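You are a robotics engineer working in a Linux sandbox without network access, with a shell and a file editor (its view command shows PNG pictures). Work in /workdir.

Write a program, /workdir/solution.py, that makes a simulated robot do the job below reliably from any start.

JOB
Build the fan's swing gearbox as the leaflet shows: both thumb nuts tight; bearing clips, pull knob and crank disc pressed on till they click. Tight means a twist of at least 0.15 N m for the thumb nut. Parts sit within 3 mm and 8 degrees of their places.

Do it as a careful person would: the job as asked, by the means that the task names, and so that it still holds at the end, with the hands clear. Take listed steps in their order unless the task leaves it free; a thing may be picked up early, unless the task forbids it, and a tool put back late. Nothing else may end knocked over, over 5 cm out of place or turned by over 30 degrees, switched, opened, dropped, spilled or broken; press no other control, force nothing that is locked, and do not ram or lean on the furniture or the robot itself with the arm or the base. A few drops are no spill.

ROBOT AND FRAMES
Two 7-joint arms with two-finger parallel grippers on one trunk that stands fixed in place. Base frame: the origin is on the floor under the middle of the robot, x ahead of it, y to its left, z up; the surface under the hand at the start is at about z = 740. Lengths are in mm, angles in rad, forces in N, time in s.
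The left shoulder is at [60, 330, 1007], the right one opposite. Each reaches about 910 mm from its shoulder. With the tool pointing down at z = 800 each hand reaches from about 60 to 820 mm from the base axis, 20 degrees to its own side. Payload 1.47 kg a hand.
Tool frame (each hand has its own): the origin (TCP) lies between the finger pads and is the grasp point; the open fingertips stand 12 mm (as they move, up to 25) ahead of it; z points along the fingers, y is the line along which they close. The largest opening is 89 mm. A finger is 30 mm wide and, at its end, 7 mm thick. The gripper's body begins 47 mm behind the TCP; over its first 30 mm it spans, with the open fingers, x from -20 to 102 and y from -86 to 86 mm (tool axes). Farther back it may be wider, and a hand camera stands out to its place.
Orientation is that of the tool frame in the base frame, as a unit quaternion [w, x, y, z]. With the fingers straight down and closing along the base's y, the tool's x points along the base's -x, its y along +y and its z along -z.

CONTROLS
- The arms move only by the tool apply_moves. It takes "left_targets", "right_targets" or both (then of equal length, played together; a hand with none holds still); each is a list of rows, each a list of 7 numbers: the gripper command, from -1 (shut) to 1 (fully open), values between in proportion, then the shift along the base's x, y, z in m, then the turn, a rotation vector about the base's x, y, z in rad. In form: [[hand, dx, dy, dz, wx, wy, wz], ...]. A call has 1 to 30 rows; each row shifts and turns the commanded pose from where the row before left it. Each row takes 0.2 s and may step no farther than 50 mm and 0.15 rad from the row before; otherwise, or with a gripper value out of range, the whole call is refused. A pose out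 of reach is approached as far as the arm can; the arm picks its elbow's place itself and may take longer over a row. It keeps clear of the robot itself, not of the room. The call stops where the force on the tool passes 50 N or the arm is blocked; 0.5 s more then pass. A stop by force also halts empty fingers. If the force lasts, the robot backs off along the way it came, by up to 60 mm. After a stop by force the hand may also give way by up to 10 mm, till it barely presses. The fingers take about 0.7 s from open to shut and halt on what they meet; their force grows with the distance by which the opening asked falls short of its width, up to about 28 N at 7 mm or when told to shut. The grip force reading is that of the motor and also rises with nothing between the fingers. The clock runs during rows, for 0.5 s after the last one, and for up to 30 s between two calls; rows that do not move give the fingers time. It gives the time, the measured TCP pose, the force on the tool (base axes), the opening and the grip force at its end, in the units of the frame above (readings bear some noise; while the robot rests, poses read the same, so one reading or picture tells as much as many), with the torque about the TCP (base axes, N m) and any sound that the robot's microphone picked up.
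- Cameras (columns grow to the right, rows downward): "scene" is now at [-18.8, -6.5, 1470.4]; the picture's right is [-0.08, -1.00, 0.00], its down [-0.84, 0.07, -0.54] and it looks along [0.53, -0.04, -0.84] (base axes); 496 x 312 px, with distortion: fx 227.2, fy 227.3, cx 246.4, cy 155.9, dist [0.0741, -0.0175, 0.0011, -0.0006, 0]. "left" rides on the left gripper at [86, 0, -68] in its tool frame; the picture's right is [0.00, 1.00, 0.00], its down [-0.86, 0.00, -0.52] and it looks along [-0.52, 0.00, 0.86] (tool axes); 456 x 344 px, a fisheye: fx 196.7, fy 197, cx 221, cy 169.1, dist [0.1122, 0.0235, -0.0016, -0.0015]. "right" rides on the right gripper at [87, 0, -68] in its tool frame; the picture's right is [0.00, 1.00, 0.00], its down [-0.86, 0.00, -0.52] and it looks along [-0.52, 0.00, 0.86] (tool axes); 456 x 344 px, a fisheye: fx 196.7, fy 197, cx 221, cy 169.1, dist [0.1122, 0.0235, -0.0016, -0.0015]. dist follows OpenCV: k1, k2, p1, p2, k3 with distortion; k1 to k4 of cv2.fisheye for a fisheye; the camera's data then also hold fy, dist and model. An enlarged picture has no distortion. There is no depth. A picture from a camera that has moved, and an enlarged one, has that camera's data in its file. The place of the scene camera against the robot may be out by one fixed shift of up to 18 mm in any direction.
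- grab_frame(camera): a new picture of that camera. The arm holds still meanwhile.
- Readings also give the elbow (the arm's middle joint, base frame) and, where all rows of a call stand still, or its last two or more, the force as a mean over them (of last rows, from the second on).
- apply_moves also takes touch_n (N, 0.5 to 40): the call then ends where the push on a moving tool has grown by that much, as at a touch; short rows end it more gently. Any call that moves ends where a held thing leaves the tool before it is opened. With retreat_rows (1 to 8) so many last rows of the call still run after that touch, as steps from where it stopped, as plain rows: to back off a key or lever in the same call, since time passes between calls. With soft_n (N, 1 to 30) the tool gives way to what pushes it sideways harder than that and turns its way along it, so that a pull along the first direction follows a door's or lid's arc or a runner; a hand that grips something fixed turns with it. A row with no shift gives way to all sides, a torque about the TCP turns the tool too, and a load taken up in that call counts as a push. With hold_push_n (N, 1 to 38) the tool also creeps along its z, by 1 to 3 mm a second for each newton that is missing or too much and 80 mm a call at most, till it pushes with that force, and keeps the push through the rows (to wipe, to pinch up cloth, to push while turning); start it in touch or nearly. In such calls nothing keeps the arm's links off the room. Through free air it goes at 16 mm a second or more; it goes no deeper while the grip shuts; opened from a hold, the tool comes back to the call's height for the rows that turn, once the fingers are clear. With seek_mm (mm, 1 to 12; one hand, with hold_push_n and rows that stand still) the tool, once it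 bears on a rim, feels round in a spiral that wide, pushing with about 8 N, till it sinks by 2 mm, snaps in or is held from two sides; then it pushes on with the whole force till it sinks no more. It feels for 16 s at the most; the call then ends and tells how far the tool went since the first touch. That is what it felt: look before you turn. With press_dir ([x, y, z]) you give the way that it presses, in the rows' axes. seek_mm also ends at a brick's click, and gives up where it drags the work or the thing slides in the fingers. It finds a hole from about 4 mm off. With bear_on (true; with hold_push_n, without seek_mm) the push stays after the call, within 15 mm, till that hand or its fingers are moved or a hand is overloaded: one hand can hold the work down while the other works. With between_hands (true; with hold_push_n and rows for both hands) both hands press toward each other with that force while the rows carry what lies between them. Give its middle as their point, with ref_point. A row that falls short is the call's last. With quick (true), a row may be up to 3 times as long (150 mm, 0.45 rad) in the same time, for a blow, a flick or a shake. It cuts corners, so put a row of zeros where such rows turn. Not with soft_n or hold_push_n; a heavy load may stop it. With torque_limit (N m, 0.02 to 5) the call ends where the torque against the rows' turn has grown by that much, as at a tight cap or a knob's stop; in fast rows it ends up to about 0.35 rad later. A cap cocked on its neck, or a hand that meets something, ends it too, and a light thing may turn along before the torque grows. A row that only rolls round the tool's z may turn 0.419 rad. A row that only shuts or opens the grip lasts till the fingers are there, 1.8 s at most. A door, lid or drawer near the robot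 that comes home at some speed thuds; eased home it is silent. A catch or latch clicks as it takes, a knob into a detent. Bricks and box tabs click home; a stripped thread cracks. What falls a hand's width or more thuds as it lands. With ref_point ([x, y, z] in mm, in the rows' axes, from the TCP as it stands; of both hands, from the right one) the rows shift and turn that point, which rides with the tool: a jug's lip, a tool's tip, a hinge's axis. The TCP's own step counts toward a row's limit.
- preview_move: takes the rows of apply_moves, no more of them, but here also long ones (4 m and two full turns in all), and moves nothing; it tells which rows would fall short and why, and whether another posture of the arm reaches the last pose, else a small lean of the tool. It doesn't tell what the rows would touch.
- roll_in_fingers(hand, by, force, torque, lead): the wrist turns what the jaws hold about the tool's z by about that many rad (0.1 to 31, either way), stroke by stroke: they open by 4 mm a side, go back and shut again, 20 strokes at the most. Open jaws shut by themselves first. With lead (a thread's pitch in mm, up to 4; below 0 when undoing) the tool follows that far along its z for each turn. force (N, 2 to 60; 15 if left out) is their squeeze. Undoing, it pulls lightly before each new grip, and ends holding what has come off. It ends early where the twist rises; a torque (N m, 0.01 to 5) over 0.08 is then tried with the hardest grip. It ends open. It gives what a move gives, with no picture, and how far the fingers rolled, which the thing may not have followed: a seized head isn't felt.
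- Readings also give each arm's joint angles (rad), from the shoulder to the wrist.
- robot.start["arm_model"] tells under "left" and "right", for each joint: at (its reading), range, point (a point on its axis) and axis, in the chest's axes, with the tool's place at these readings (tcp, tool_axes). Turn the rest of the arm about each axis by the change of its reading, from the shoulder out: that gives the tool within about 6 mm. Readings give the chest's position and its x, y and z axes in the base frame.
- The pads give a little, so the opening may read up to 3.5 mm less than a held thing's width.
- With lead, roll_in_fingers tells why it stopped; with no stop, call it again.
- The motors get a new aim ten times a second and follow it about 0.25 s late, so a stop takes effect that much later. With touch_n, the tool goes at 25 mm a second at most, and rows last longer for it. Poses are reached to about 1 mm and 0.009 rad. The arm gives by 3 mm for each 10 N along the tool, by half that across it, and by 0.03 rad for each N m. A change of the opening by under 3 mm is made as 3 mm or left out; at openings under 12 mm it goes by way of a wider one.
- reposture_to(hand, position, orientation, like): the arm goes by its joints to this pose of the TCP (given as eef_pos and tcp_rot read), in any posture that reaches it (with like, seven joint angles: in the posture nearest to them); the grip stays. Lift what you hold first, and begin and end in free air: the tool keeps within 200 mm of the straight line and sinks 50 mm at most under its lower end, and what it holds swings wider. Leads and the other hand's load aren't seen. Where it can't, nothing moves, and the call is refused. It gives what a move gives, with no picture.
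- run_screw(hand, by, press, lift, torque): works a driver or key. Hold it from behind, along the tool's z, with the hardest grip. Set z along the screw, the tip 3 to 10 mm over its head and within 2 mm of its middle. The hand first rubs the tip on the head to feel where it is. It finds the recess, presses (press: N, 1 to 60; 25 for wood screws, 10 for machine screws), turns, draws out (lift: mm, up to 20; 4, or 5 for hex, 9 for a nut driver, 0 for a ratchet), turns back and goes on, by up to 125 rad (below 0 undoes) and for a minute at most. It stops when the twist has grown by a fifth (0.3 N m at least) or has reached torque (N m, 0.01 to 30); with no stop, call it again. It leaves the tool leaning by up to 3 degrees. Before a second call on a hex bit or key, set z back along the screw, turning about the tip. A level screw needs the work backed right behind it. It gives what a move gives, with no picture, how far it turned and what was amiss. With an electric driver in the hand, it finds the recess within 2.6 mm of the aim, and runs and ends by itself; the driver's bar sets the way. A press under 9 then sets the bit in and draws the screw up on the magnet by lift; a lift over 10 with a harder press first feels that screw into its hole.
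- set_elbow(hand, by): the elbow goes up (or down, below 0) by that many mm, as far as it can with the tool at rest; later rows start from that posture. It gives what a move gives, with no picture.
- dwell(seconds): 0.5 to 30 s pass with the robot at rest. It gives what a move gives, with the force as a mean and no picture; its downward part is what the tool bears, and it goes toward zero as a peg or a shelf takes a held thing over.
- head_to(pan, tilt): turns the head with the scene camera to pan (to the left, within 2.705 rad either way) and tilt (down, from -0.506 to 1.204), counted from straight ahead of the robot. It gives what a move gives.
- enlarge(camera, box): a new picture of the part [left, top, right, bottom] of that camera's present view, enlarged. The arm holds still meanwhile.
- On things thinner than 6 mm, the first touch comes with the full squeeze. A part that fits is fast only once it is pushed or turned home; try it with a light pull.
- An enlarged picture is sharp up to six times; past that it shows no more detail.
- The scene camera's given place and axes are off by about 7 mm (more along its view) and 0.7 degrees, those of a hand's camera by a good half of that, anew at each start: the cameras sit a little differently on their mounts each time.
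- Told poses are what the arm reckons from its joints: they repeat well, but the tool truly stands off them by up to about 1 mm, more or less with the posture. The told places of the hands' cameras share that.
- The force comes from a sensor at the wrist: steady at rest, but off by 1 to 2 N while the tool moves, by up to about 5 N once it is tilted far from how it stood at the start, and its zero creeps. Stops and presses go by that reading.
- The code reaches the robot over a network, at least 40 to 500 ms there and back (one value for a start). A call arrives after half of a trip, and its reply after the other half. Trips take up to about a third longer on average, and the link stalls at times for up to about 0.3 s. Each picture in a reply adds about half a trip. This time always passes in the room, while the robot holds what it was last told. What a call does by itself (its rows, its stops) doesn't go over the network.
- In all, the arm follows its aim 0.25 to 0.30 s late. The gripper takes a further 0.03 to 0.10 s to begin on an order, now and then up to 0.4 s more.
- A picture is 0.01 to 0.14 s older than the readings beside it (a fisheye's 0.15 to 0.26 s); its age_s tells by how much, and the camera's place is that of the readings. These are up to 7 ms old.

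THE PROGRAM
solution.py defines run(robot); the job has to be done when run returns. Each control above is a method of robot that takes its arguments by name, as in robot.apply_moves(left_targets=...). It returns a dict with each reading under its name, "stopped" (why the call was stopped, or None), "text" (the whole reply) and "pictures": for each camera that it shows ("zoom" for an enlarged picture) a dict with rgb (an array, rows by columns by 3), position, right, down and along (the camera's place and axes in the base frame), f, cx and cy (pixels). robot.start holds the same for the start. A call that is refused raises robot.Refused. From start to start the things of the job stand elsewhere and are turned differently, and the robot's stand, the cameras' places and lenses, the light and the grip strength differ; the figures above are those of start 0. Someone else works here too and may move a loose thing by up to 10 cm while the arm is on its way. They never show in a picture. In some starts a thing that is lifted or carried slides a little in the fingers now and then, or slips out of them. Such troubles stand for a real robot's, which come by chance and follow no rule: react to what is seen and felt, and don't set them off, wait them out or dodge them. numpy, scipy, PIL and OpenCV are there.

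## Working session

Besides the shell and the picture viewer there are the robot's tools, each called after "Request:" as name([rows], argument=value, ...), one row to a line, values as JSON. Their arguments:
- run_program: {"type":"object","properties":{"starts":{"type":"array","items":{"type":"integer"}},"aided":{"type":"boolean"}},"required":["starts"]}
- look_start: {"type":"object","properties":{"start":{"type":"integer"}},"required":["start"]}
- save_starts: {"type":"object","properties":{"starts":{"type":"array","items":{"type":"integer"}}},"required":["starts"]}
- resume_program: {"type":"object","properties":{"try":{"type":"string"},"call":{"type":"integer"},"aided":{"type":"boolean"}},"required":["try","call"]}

Start 0 reads:
time_s: 0.0
left_eef_pos: [461.9, 228.1, 995.3]
left_tcp_rot: [0.001, 0.001, 1.0, 0.0]
left_ft_force: [0.0, 0.0, 0.0]
left_ft_torque: [0.0, 0.0, 0.0]
left_opening: 88.8
left_gripper_force: 0.0
left_joint angles: [0.497, -0.208, -0.232, 2.175, -0.051, 1.169, -2.854]
left_elbow: [55.9, 346.1, 1303.9]
right_eef_pos: [424.7, -183.4, 1038.2]
right_tcp_rot: [0.0, -0.001, 1.0, 0.0]
right_ft_force: [0.0, 0.0, 0.0]
right_ft_torque: [0.0, 0.0, 0.0]
right_opening: 88.8
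right_gripper_force: 0.2
right_joint angles: [1.353, -0.45, -0.803, 2.122, -0.326, 1.354, -2.468]
right_elbow: [75.9, -431.1, 1286.9]
chest position: [-0.1, 0.0, 1007.0]
chest axes: [[1.0, 0.0004, 0.0], [-0.0004, 1.0, 0.0], [0.0, 0.0, 1.0]]
head pan, tilt: [-0.077, 1.005]
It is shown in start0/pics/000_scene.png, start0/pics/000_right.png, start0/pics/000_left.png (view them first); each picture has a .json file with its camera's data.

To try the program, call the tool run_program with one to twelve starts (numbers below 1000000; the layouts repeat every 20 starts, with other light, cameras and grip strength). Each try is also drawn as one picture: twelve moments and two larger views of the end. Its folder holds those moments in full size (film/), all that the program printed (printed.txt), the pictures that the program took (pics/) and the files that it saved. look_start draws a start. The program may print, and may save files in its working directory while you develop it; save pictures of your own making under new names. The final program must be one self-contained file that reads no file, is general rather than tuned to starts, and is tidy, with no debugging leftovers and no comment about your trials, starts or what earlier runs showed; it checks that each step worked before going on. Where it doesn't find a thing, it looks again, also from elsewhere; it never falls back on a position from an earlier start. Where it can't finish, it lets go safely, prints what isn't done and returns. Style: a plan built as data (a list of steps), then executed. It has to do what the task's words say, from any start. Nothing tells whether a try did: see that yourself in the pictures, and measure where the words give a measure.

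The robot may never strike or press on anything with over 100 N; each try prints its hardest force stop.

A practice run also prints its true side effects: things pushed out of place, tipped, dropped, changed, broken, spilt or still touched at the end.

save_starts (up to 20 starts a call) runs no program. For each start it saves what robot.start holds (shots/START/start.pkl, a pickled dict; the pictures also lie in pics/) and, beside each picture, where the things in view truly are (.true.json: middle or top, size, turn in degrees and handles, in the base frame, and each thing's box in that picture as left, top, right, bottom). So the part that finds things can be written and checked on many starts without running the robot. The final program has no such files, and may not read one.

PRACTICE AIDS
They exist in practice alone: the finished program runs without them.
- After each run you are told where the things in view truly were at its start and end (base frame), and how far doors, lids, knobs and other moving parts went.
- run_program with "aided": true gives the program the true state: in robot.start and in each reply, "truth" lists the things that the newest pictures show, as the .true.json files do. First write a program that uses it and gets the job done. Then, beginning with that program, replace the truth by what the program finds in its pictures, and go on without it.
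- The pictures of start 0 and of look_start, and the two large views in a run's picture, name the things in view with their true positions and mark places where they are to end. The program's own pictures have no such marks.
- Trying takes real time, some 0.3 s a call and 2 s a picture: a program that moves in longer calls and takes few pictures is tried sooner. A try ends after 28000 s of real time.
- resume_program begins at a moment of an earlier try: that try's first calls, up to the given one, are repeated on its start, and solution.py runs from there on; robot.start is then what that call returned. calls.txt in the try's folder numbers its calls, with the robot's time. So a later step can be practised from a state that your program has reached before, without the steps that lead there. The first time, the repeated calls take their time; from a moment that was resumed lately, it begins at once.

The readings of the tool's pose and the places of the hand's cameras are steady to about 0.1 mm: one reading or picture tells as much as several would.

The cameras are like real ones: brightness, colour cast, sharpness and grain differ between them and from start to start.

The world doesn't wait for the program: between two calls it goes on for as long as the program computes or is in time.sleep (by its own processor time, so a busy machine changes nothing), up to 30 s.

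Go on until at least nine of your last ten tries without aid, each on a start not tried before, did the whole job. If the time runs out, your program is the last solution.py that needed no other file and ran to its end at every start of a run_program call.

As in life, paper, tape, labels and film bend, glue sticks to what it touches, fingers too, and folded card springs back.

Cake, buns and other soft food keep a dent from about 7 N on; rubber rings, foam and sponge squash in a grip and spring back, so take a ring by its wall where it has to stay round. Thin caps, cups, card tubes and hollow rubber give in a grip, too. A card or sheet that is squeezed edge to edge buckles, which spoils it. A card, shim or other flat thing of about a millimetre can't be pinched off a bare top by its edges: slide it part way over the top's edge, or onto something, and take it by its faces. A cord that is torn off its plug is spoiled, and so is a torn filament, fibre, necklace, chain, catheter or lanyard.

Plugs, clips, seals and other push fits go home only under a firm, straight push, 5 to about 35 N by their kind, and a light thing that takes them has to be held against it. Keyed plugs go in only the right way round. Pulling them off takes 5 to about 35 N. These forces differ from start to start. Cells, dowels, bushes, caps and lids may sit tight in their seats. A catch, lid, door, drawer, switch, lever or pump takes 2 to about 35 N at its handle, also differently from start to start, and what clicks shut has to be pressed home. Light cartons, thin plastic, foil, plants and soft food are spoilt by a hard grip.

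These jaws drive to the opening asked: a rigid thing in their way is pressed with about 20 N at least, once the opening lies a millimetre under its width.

```bash
cd /workdir; ls -laR . | head -50; cat start0/pics/*.json; nproc; free -g; python3 -V
```

```text
.:
total 16
drwxr-xr-x  4 agent agent 4096 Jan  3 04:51 .
drwxr-xr-x 22 root  root  4096 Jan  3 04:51 ..
drwxr-xr-x  2 agent agent 4096 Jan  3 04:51 pics
drwxr-xr-x  3 agent agent 4096 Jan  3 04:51 start0

./pics:
total 8
drwxr-xr-x 2 agent agent 4096 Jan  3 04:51 .
drwxr-xr-x 4 agent agent 4096 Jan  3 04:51 ..

./start0:
total 12
drwxr-xr-x 3 agent agent 4096 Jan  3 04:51 .
drwxr-xr-x 4 agent agent 4096 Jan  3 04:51 ..
drwxr-xr-x 2 agent agent 4096 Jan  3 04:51 pics

./start0/pics:
total 772
drwxr-xr-x 2 agent agent   4096 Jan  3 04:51 .
drwxr-xr-x 3 agent agent   4096 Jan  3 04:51 ..
-rw-r--r-- 1 agent agent    270 Jan  1  1970 000_left.json
-rw-r--r-- 1 agent agent 252615 Jan  1  1970 000_left.png
-rw-r--r-- 1 agent agent    269 Jan  1  1970 000_right.json
-rw-r--r-- 1 agent agent 266756 Jan  1  1970 000_right.png
-rw-r--r-- 1 agent agent    272 Jan  1  1970 000_scene.json
-rw-r--r-- 1 agent agent 243591 Jan  1  1970 000_scene.png
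{"position": [374.6, 228.2, 1062.5], "right": [0.0028, 1.0, 0.0002], "down": [0.8547, -0.0025, 0.5192], "along": [0.5192, -0.0013, -0.8547], "f": 196.7, "cx": 221.0, "cy": 169.1, "fy": 197.0, "dist": [0.1122, 0.0235, -0.0016, -0.0015], "model": "fisheye", "age_s": 0.19}{"position": [337.5, -183.0, 1104.8], "right": [-0.001, 1.0, 0.0008], "down": [0.8552, 0.0004, 0.5183], "along": [0.5183, 0.0012, -0.8552], "f": 196.7, "cx": 221.0, "cy": 169.1, "fy": 197.0, "dist": [0.1122, 0.0235, -0.0016, -0.0015], "model": "fisheye", "age_s": 0.21}{"position": [-18.8, -6.5, 1470.4], "right": [-0.0771, -0.997, 0.0], "down": [-0.8415, 0.065, -0.5364], "along": [0.5348, -0.0413, -0.844], "f": 227.2, "cx": 246.4, "cy": 155.9, "fy": 227.3, "dist": [0.0741, -0.0175, 0.0011, -0.0006, 0], "model": "radial", "age_s": 0.052}2
               total        used        free      shared  buff/cache   available
Mem:               3           0           3           0           0           3
Swap:              0           0           0
Python 3.13.15
```

View /workdir/start0/pics/000_scene.png

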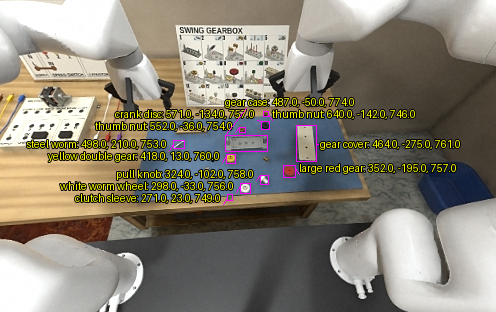

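View /workdir/start0/pics/000_right.png

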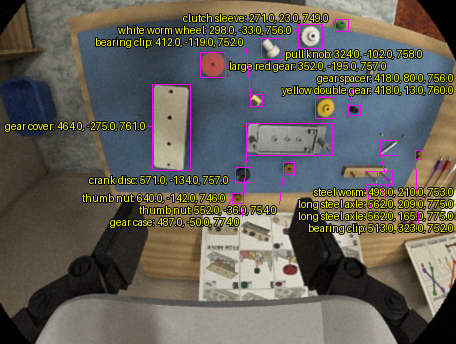

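View /workdir/start0/pics/000_left.png

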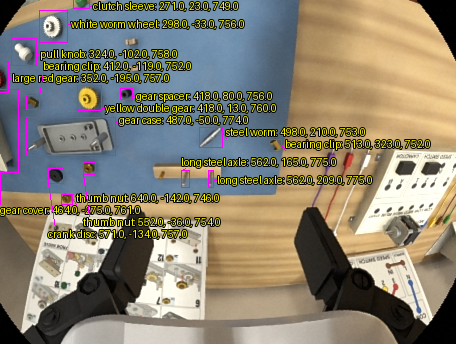

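Request:
save_starts(starts=[0,1,2,3,4,5,6,7,8,9,10,11,12,13,14,15,16,17,18,19])

```text
shots/0: start.pkl, pics/000_scene.true.json, pics/000_right.true.json, pics/000_left.true.json
shots/1: start.pkl, pics/000_scene.true.json, pics/000_right.true.json, pics/000_left.true.json
shots/2: start.pkl, pics/000_scene.true.json, pics/000_right.true.json, pics/000_left.true.json
shots/3: start.pkl, pics/000_scene.true.json, pics/000_right.true.json, pics/000_left.true.json
shots/4: start.pkl, pics/000_scene.true.json, pics/000_right.true.json, pics/000_left.true.json
shots/5: start.pkl, pics/000_scene.true.json, pics/000_right.true.json, pics/000_left.true.json
shots/6: start.pkl, pics/000_scene.true.json, pics/000_right.true.json, pics/000_left.true.json
shots/7: start.pkl, pics/000_scene.true.json, pics/000_right.true.json, pics/000_left.true.json
shots/8: start.pkl, pics/000_scene.true.json, pics/000_right.true.json, pics/000_left.true.json
shots/9: start.pkl, pics/000_scene.true.json, pics/000_right.true.json, pics/000_left.true.json
shots/10: start.pkl, pics/000_scene.true.json, pics/000_right.true.json, pics/000_left.true.json
shots/11: start.pkl, pics/000_scene.true.json, pics/000_right.true.json, pics/000_left.true.json
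shots/12: start.pkl, pics/000_scene.true.json, pics/000_right.true.json, pics/000_left.true.json
shots/13: start.pkl, pics/000_scene.true.json, pics/000_right.true.json, pics/000_left.true.json
shots/14: start.pkl, pics/000_scene.true.json, pics/000_right.true.json, pics/000_left.true.json
shots/15: start.pkl, pics/000_scene.true.json, pics/000_right.true.json, pics/000_left.true.json
shots/16: start.pkl, pics/000_scene.true.json, pics/000_right.true.json, pics/000_left.true.json
shots/17: start.pkl, pics/000_scene.true.json, pics/000_right.true.json, pics/000_left.true.json
shots/18: start.pkl, pics/000_scene.true.json, pics/000_right.true.json, pics/000_left.true.json
shots/19: start.pkl, pics/000_scene.true.json, pics/000_right.true.json, pics/000_left.true.json
```

Request:
look_start(start=0)

```text
time_s: 0.0
left_eef_pos: [461.9, 228.1, 995.3]
left_tcp_rot: [0.001, 0.001, 1.0, 0.0]
left_ft_force: [0.0, 0.0, 0.0]
left_ft_torque: [0.0, 0.0, 0.0]
left_opening: 88.8
left_gripper_force: 0.0
left_joint angles: [0.497, -0.208, -0.232, 2.175, -0.051, 1.169, -2.854]
left_elbow: [55.9, 346.1, 1303.9]
right_eef_pos: [424.7, -183.4, 1038.2]
right_tcp_rot: [0.0, -0.001, 1.0, 0.0]
right_ft_force: [0.0, 0.0, 0.0]
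right_ft_torque: [0.0, 0.0, 0.0]
right_opening: 88.8
right_gripper_force: 0.2
right_joint angles: [1.353, -0.45, -0.803, 2.122, -0.326, 1.354, -2.468]
right_elbow: [75.9, -431.1, 1286.9]
chest position: [-0.1, 0.0, 1007.0]
chest axes: [[1.0, 0.0004, 0.0], [-0.0004, 1.0, 0.0], [0.0, 0.0, 1.0]]
head pan, tilt: [-0.077, 1.005]
pictures: runs/002_start0/pics/000_scene.png, runs/002_start0/pics/000_right.png, runs/002_start0/pics/000_left.png
```

```bash
cd /workdir; ls shots/0 shots/0/pics; for c in scene right left; do cat shots/0/pics/000_$c.true.json; echo; done; python3 -c "
import pickle
d=pickle.load(open('shots/0/start.pkl','rb'))
for k,v in d.items():
    if k=='pictures':
        for c,p in v.items(): print(c,{a:(b if a!='rgb' else b.shape) for a,b in p.items()})
    else: print(k,repr(v))
"; pip list 2>/dev/null; which gcc g++ cc clang
```

```text
shots/0:
pics
start.pkl

shots/0/pics:
000_left.json
000_left.png
000_left.true.json
000_right.json
000_right.png
000_right.true.json
000_scene.json
000_scene.png
000_scene.true.json
{"time_s": 0.0, "things": [{"name": "steel worm", "centre": [498.0, 210.0, 753.0], "size": [10.0, 47.0, 10.0], "yaw": -137.0, "tilt": 0, "foot_top_z": [748.0, 758.0], "box": [173, 140, 184, 148]}, {"name": "long steel axle", "centre": [562.0, 209.0, 775.0], "size": [6.0, 6.0, 54.0], "yaw": -90.0, "tilt": 0, "foot_top_z": [748.0, 802.0]}, {"name": "long steel axle", "centre": [562.0, 165.0, 775.0], "size": [6.0, 6.0, 54.0], "yaw": -90.0, "tilt": 0, "foot_top_z": [748.0, 802.0]}, {"name": "white worm wheel", "centre": [298.0, -33.0, 756.0], "size": [31.0, 31.0, 17.0], "yaw": 173.0, "tilt": 0, "foot_top_z": [748.0, 765.0], "box": [240, 183, 250, 193]}, {"name": "yellow double gear", "centre": [418.0, 13.0, 760.0], "size": [33.0, 33.0, 24.0], "yaw":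 26.0, "tilt": 0, "foot_top_z": [748.0, 772.0], "box": [226, 154, 235, 163]}, {"name": "gear spacer", "centre": [418.0, 80.0, 756.0], "size": [13.0, 13.0, 17.0], "yaw": -167.0, "tilt": 0, "foot_top_z": [748.0, 765.0]}, {"name": "large red gear", "centre": [352.0, -195.0, 757.0], "size": [39.0, 39.0, 8.0], "yaw": -90.0, "tilt": 0, "foot_top_z": [753.0, 761.0], "box": [283, 165, 295, 177]}, {"name": "clutch sleeve", "centre": [271.0, 23.0, 749.0], "size": [16.0, 16.0, 9.0], "yaw": -90.0, "tilt": 45, "foot_top_z": [739.0, 758.0], "box": [227, 194, 232, 200]}, {"name": "gear cover", "centre": [464.0, -275.0, 761.0], "size": [160.0, 59.0, 27.0], "yaw": -8.0, "tilt": 0, "foot_top_z": [748.0, 775.0], "box": [296, 125, 316, 161]}, {"name": "bearing clip", "centre": [412.0, -119.0, 752.0], "size": [19.0, 9.0, 12.0], "yaw": -126.0, "tilt": 90, "foot_top_z": [748.0, 757.0]}, {"name": "bearing clip", "centre": [513.0, 323.0, 752.0], "size": [19.0, 9.0, 12.0], "yaw": -143.0, "tilt": 90, "foot_top_z": [748.0, 757.0]}, {"name": "thumb nut", "centre": [640.0, -142.0, 746.0], "size": [22.0, 22.0, 13.0], "yaw": -89.0, "tilt": 0, "foot_top_z": [740.0, 753.0], "box": [263, 111, 268, 116]}, {"name": "thumb nut", "centre": [552.0, -36.0, 754.0], "size": [22.0, 22.0, 13.0], "yaw": 124.0, "tilt": 0, "foot_top_z": [748.0, 761.0], "box": [239, 127, 245, 132]}, {"name": "pull knob", "centre": [324.0, -102.0, 758.0], "size": [21.0, 21.0, 29.0], "yaw": -137.0, "tilt": 90, "foot_top_z": [748.0, 769.0], "box": [260, 175, 268, 184]}, {"name": "crank disc", "centre": [571.0, -134.0, 757.0], "size": [32.0, 32.0, 18.0], "yaw": -93.0, "tilt": 0, "foot_top_z": [748.0, 766.0], "box": [261, 121, 269, 129]}, {"name": "gear case", "centre": [487.0, -50.0, 774.0], "size": [160.0, 59.0, 53.0], "yaw": -90.0, "tilt":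 0, "foot_top_z": [748.0, 801.0], "box": [225, 135, 267, 151]}]}
{"time_s": 0.0, "things": [{"name": "steel worm", "centre": [498.0, 210.0, 753.0], "size": [10.0, 47.0, 10.0], "yaw": -137.0, "tilt": 0, "foot_top_z": [748.0, 758.0], "box": [380, 140, 397, 155]}, {"name": "long steel axle", "centre": [562.0, 209.0, 775.0], "size": [6.0, 6.0, 54.0], "yaw": -90.0, "tilt": 0, "foot_top_z": [748.0, 802.0], "box": [379, 171, 392, 184]}, {"name": "long steel axle", "centre": [562.0, 165.0, 775.0], "size": [6.0, 6.0, 54.0], "yaw": -90.0, "tilt": 0, "foot_top_z": [748.0, 802.0], "box": [365, 171, 377, 184]}, {"name": "white worm wheel", "centre": [298.0, -33.0, 756.0], "size": [31.0, 31.0, 17.0], "yaw": 173.0, "tilt": 0, "foot_top_z": [748.0, 765.0], "box": [298, 24, 322, 48]}, {"name": "yellow double gear", "centre": [418.0, 13.0, 760.0], "size": [33.0, 33.0, 24.0], "yaw": 26.0, "tilt": 0, "foot_top_z": [748.0, 772.0], "box": [315, 97, 335, 118]}, {"name": "gear spacer", "centre": [418.0, 80.0, 756.0], "size": [13.0, 13.0, 17.0], "yaw": -167.0, "tilt": 0, "foot_top_z": [748.0, 765.0], "box": [348, 105, 360, 115]}, {"name": "large red gear", "centre": [352.0, -195.0, 757.0], "size": [39.0, 39.0, 8.0], "yaw": -90.0, "tilt": 0, "foot_top_z": [753.0, 761.0], "box": [200, 52, 225, 77]}, {"name": "clutch sleeve", "centre": [271.0, 23.0, 749.0], "size": [16.0, 16.0, 9.0], "yaw": -90.0, "tilt": 45, "foot_top_z": [739.0, 758.0], "box": [335, 19, 348, 31]}, {"name": "gear cover", "centre": [464.0, -275.0, 761.0], "size": [160.0, 59.0, 27.0], "yaw": -8.0, "tilt": 0, "foot_top_z": [748.0, 775.0], "box": [152, 84, 190, 170]}, {"name": "bearing clip", "centre": [412.0, -119.0, 752.0], "size": [19.0, 9.0, 12.0], "yaw": -126.0, "tilt": 90, "foot_top_z": [748.0, 757.0], "box": [250, 94, 262, 106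]}, {"name": "bearing clip", "centre": [513.0, 323.0, 752.0], "size": [19.0, 9.0, 12.0], "yaw": -143.0, "tilt": 90, "foot_top_z": [748.0, 757.0], "box": [415, 150, 421, 159]}, {"name": "thumb nut", "centre": [640.0, -142.0, 746.0], "size": [22.0, 22.0, 13.0], "yaw": -89.0, "tilt": 0, "foot_top_z": [740.0, 753.0], "box": [232, 193, 243, 203]}, {"name": "thumb nut", "centre": [552.0, -36.0, 754.0], "size": [22.0, 22.0, 13.0], "yaw": 124.0, "tilt": 0, "foot_top_z": [748.0, 761.0], "box": [283, 162, 294, 174]}, {"name": "pull knob", "centre": [324.0, -102.0, 758.0], "size": [21.0, 21.0, 29.0], "yaw": -137.0, "tilt": 90, "foot_top_z": [748.0, 769.0], "box": [261, 38, 281, 59]}, {"name": "crank disc", "centre": [571.0, -134.0, 757.0], "size": [32.0, 32.0, 18.0], "yaw": -93.0, "tilt": 0, "foot_top_z": [748.0, 766.0], "box": [235, 167, 251, 182]}, {"name": "gear case", "centre": [487.0, -50.0, 774.0], "size": [160.0, 59.0, 53.0], "yaw": -90.0, "tilt": 0, "foot_top_z": [748.0, 801.0], "box": [246, 123, 332, 155]}]}
{"time_s": 0.0, "things": [{"name": "steel worm", "centre": [498.0, 210.0, 753.0], "size": [10.0, 47.0, 10.0], "yaw": -137.0, "tilt": 0, "foot_top_z": [748.0, 758.0], "box": [199, 127, 222, 147]}, {"name": "long steel axle", "centre": [562.0, 209.0, 775.0], "size": [6.0, 6.0, 54.0], "yaw": -90.0, "tilt": 0, "foot_top_z": [748.0, 802.0], "box": [208, 170, 213, 187]}, {"name": "long steel axle", "centre": [562.0, 165.0, 775.0], "size": [6.0, 6.0, 54.0], "yaw": -90.0, "tilt": 0, "foot_top_z": [748.0, 802.0], "box": [181, 170, 189, 187]}, {"name": "white worm wheel", "centre": [298.0, -33.0, 756.0], "size": [31.0, 31.0, 17.0], "yaw": 173.0, "tilt": 0, "foot_top_z": [748.0, 765.0], "box": [39, 10, 67, 42]}, {"name": "yellow double gear", "centre": [418.0, 13.0, 760.0], "size":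 [33.0, 33.0, 24.0], "yaw": 26.0, "tilt": 0, "foot_top_z": [748.0, 772.0], "box": [77, 85, 101, 110]}, {"name": "gear spacer", "centre": [418.0, 80.0, 756.0], "size": [13.0, 13.0, 17.0], "yaw": -167.0, "tilt": 0, "foot_top_z": [748.0, 765.0], "box": [120, 88, 132, 99]}, {"name": "large red gear", "centre": [352.0, -195.0, 757.0], "size": [39.0, 39.0, 8.0], "yaw": -90.0, "tilt": 0, "foot_top_z": [753.0, 761.0], "box": [-17, 61, 8, 92]}, {"name": "clutch sleeve", "centre": [271.0, 23.0, 749.0], "size": [16.0, 16.0, 9.0], "yaw": -90.0, "tilt": 45, "foot_top_z": [739.0, 758.0], "box": [73, -7, 89, 8]}, {"name": "gear cover", "centre": [464.0, -275.0, 761.0], "size": [160.0, 59.0, 27.0], "yaw": -8.0, "tilt": 0, "foot_top_z": [748.0, 775.0], "box": [-38, 89, 18, 172]}, {"name": "bearing clip", "centre": [412.0, -119.0, 752.0], "size": [19.0, 9.0, 12.0], "yaw": -126.0, "tilt": 90, "foot_top_z": [748.0, 757.0], "box": [26, 95, 39, 109]}, {"name": "bearing clip", "centre": [513.0, 323.0, 752.0], "size": [19.0, 9.0, 12.0], "yaw": -143.0, "tilt": 90, "foot_top_z": [748.0, 757.0], "box": [269, 139, 281, 151]}, {"name": "thumb nut", "centre": [640.0, -142.0, 746.0], "size": [22.0, 22.0, 13.0], "yaw": -89.0, "tilt": 0, "foot_top_z": [740.0, 753.0], "box": [61, 194, 72, 204]}, {"name": "thumb nut", "centre": [552.0, -36.0, 754.0], "size": [22.0, 22.0, 13.0], "yaw": 124.0, "tilt": 0, "foot_top_z": [748.0, 761.0], "box": [83, 162, 95, 174]}, {"name": "pull knob", "centre": [324.0, -102.0, 758.0], "size": [21.0, 21.0, 29.0], "yaw": -137.0, "tilt": 90, "foot_top_z": [748.0, 769.0], "box": [11, 38, 36, 65]}, {"name": "crank disc", "centre": [571.0, -134.0, 757.0], "size": [32.0, 32.0, 18.0], "yaw": -93.0, "tilt": 0, "foot_top_z": [748.0, 766.0], "box": [48, 168, 63, 183]}, {"name": "gear case",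 "centre": [487.0, -50.0, 774.0], "size": [160.0, 59.0, 53.0], "yaw": -90.0, "tilt": 0, "foot_top_z": [748.0, 801.0], "box": [26, 117, 115, 155]}]}
stopped None
text 'time_s: 0.0\nleft_eef_pos: [461.9, 228.1, 995.3]\nleft_tcp_rot: [0.001, 0.001, 1.0, 0.0]\nleft_ft_force: [0.0, 0.0, 0.0]\nleft_ft_torque: [0.0, 0.0, 0.0]\nleft_opening: 88.8\nleft_gripper_force: 0.0\nleft_joint angles: [0.497, -0.208, -0.232, 2.175, -0.051, 1.169, -2.854]\nleft_elbow: [55.9, 346.1, 1303.9]\nright_eef_pos: [424.7, -183.4, 1038.2]\nright_tcp_rot: [0.0, -0.001, 1.0, 0.0]\nright_ft_force: [0.0, 0.0, 0.0]\nright_ft_torque: [0.0, 0.0, 0.0]\nright_opening: 88.8\nright_gripper_force: 0.2\nright_joint angles: [1.353, -0.45, -0.803, 2.122, -0.326, 1.354, -2.468]\nright_elbow: [75.9, -431.1, 1286.9]\nchest position: [-0.1, 0.0, 1007.0]\nchest axes: [[1.0, 0.0004, 0.0], [-0.0004, 1.0, 0.0], [0.0, 0.0, 1.0]]\nhead pan, tilt: [-0.077, 1.005]'
time_s 0.0
left_eef_pos [461.9, 228.1, 995.3]
left_tcp_rot [0.001, 0.001, 1.0, 0.0]
left_ft_force [0.0, 0.0, 0.0]
left_ft_torque [0.0, 0.0, 0.0]
left_opening 88.8
left_gripper_force 0.0
left_joint angles [0.497, -0.208, -0.232, 2.175, -0.051, 1.169, -2.854]
left_elbow [55.9, 346.1, 1303.9]
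right_eef_pos [424.7, -183.4, 1038.2]
right_tcp_rot [0.0, -0.001, 1.0, 0.0]
right_ft_force [0.0, 0.0, 0.0]
right_ft_torque [0.0, 0.0, 0.0]
right_opening 88.8
right_gripper_force 0.2
right_joint angles [1.353, -0.45, -0.803, 2.122, -0.326, 1.354, -2.468]
right_elbow [75.9, -431.1, 1286.9]
chest position [-0.1, 0.0, 1007.0]
chest axes [[1.0, 0.0004, 0.0], [-0.0004, 1.0, 0.0], [0.0, 0.0, 1.0]]
head pan, tilt [-0.077, 1.005]
scene {'position': array([ -18.8,   -6.5, 1470.4]), 'right': array([-0.0771, -0.997 ,  0.    ]), 'down': array([-0.8415,  0.065 , -0.5364]), 'along': array([ 0.5348, -0.0413, -0.844 ]), 'f': 227.2, 'cx': 246.4, 'cy': 155.9, 'fy': 227.3, 'dist': array([ 0.0741, -0.0175,  0.0011, -0.0006,  0.    ]), 'model': 'radial', 'age_s': 0.052, 'rgb': (312, 496, 3)}
right {'position': array([ 337.5, -183. , 1104.8]), 'right': array([-1.e-03,  1.e+00,  8.e-04]), 'down': array([8.552e-01, 4.000e-04, 5.183e-01]), 'along': array([ 0.5183,  0.0012, -0.8552]), 'f': 196.7, 'cx': 221.0, 'cy': 169.1, 'fy': 197.0, 'dist': array([ 0.1122,  0.0235, -0.0016, -0.0015]), 'model': 'fisheye', 'age_s': 0.21, 'rgb': (344, 456, 3)}
left {'position': array([ 374.6,  228.2, 1062.5]), 'right': array([2.8e-03, 1.0e+00, 2.0e-04]), 'down': array([ 0.8547, -0.0025,  0.5192]), 'along': array([ 0.5192, -0.0013, -0.8547]), 'f': 196.7, 'cx': 221.0, 'cy': 169.1, 'fy': 197.0, 'dist': array([ 0.1122,  0.0235, -0.0016, -0.0015]), 'model': 'fisheye', 'age_s': 0.19, 'rgb': (344, 456, 3)}
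arm_model {'left': {'at': [0.49829, -0.20769, -0.23143, 2.17398, -0.05131, 1.16885, -2.85292], 'range': [[-3.05433, 3.05433], [-2.02458, 2.05949], [-3.05433, 3.05433], [-0.05236, 3.15905], [-3.05433, 3.05433], [-1.65806, 3.10669], [-3.05433, 3.05433]], 'point': [[60.0, 330.0, 0.0], [60.0, 330.0, 0.0], [6.9, 358.9, 286.7], [56.6, 345.5, 297.2], [388.8, 250.0, 235.0], [388.8, 250.0, 235.0], [461.7, 228.1, 138.1]], 'axis': [[0.0, 0.0, -1.0], [0.4779, 0.8784, 0.0], [0.1811, -0.0985, -0.9785], [0.2679, 0.9623, -0.0473], [-0.882, 0.2647, 0.3899], [0.2875, 0.9578, 0.0], [-0.0014, 0.0004, 1.0]], 'slides': [False, False, False, False, False, False, False], 'tcp': [461.9, 228.1, -11.7], 'tool_axes': [[-1.0, 0.003, -0.0014], [0.003, 1.0, -0.0004], [0.0014, -0.0004, -1.0]]}, 'right': {'at': [1.35228, -0.45064, -0.80215, 2.12249, -0.3262, 1.3549, -2.46772], 'range': [[-3.05433, 3.05433], [-2.02458, 2.05949], [-3.05433, 3.05433], [-0.05236, 3.15905], [-3.05433, 3.05433], [-1.65806, 3.10669], [-3.05433, 3.05433]], 'point': [[60.0, -330.0, 0.0], [60.0, -330.0, 0.0], [32.3, -454.6, 263.8], [76.3, -430.7, 279.6], [365.3, -231.2, 278.1], [365.3, -231.2, 278.1], [424.7, -183.7, 181.1]], 'axis': [[0.0, 0.0, 1.0], [-0.9762, 0.2168, 0.0], [-0.0944, -0.4251, 0.9002], [-0.5383, 0.7825, 0.3131], [0.7627, 0.6103, -0.214], [-0.6247, 0.7808, 0.0], [0.0002, 0.0002, -1.0]], 'slides': [False, False, False, False, False, False, False], 'tcp': [424.7, -183.7, 31.3], 'tool_axes': [[-1.0, -0.0009, -0.0002], [-0.0009, 1.0, 0.0002], [0.0002, 0.0002, -1.0]]}}which: no gcc in (/usr/local/sbin:/usr/local/bin:/usr/sbin:/usr/bin:/sbin:/bin)
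which: no g++ in (/usr/local/sbin:/usr/local/bin:/usr/sbin:/usr/bin:/sbin:/bin)
which: no cc in (/usr/local/sbin:/usr/local/bin:/usr/sbin:/usr/bin:/sbin:/bin)
which: no clang in (/usr/local/sbin:/usr/local/bin:/usr/sbin:/usr/bin:/sbin:/bin)
```

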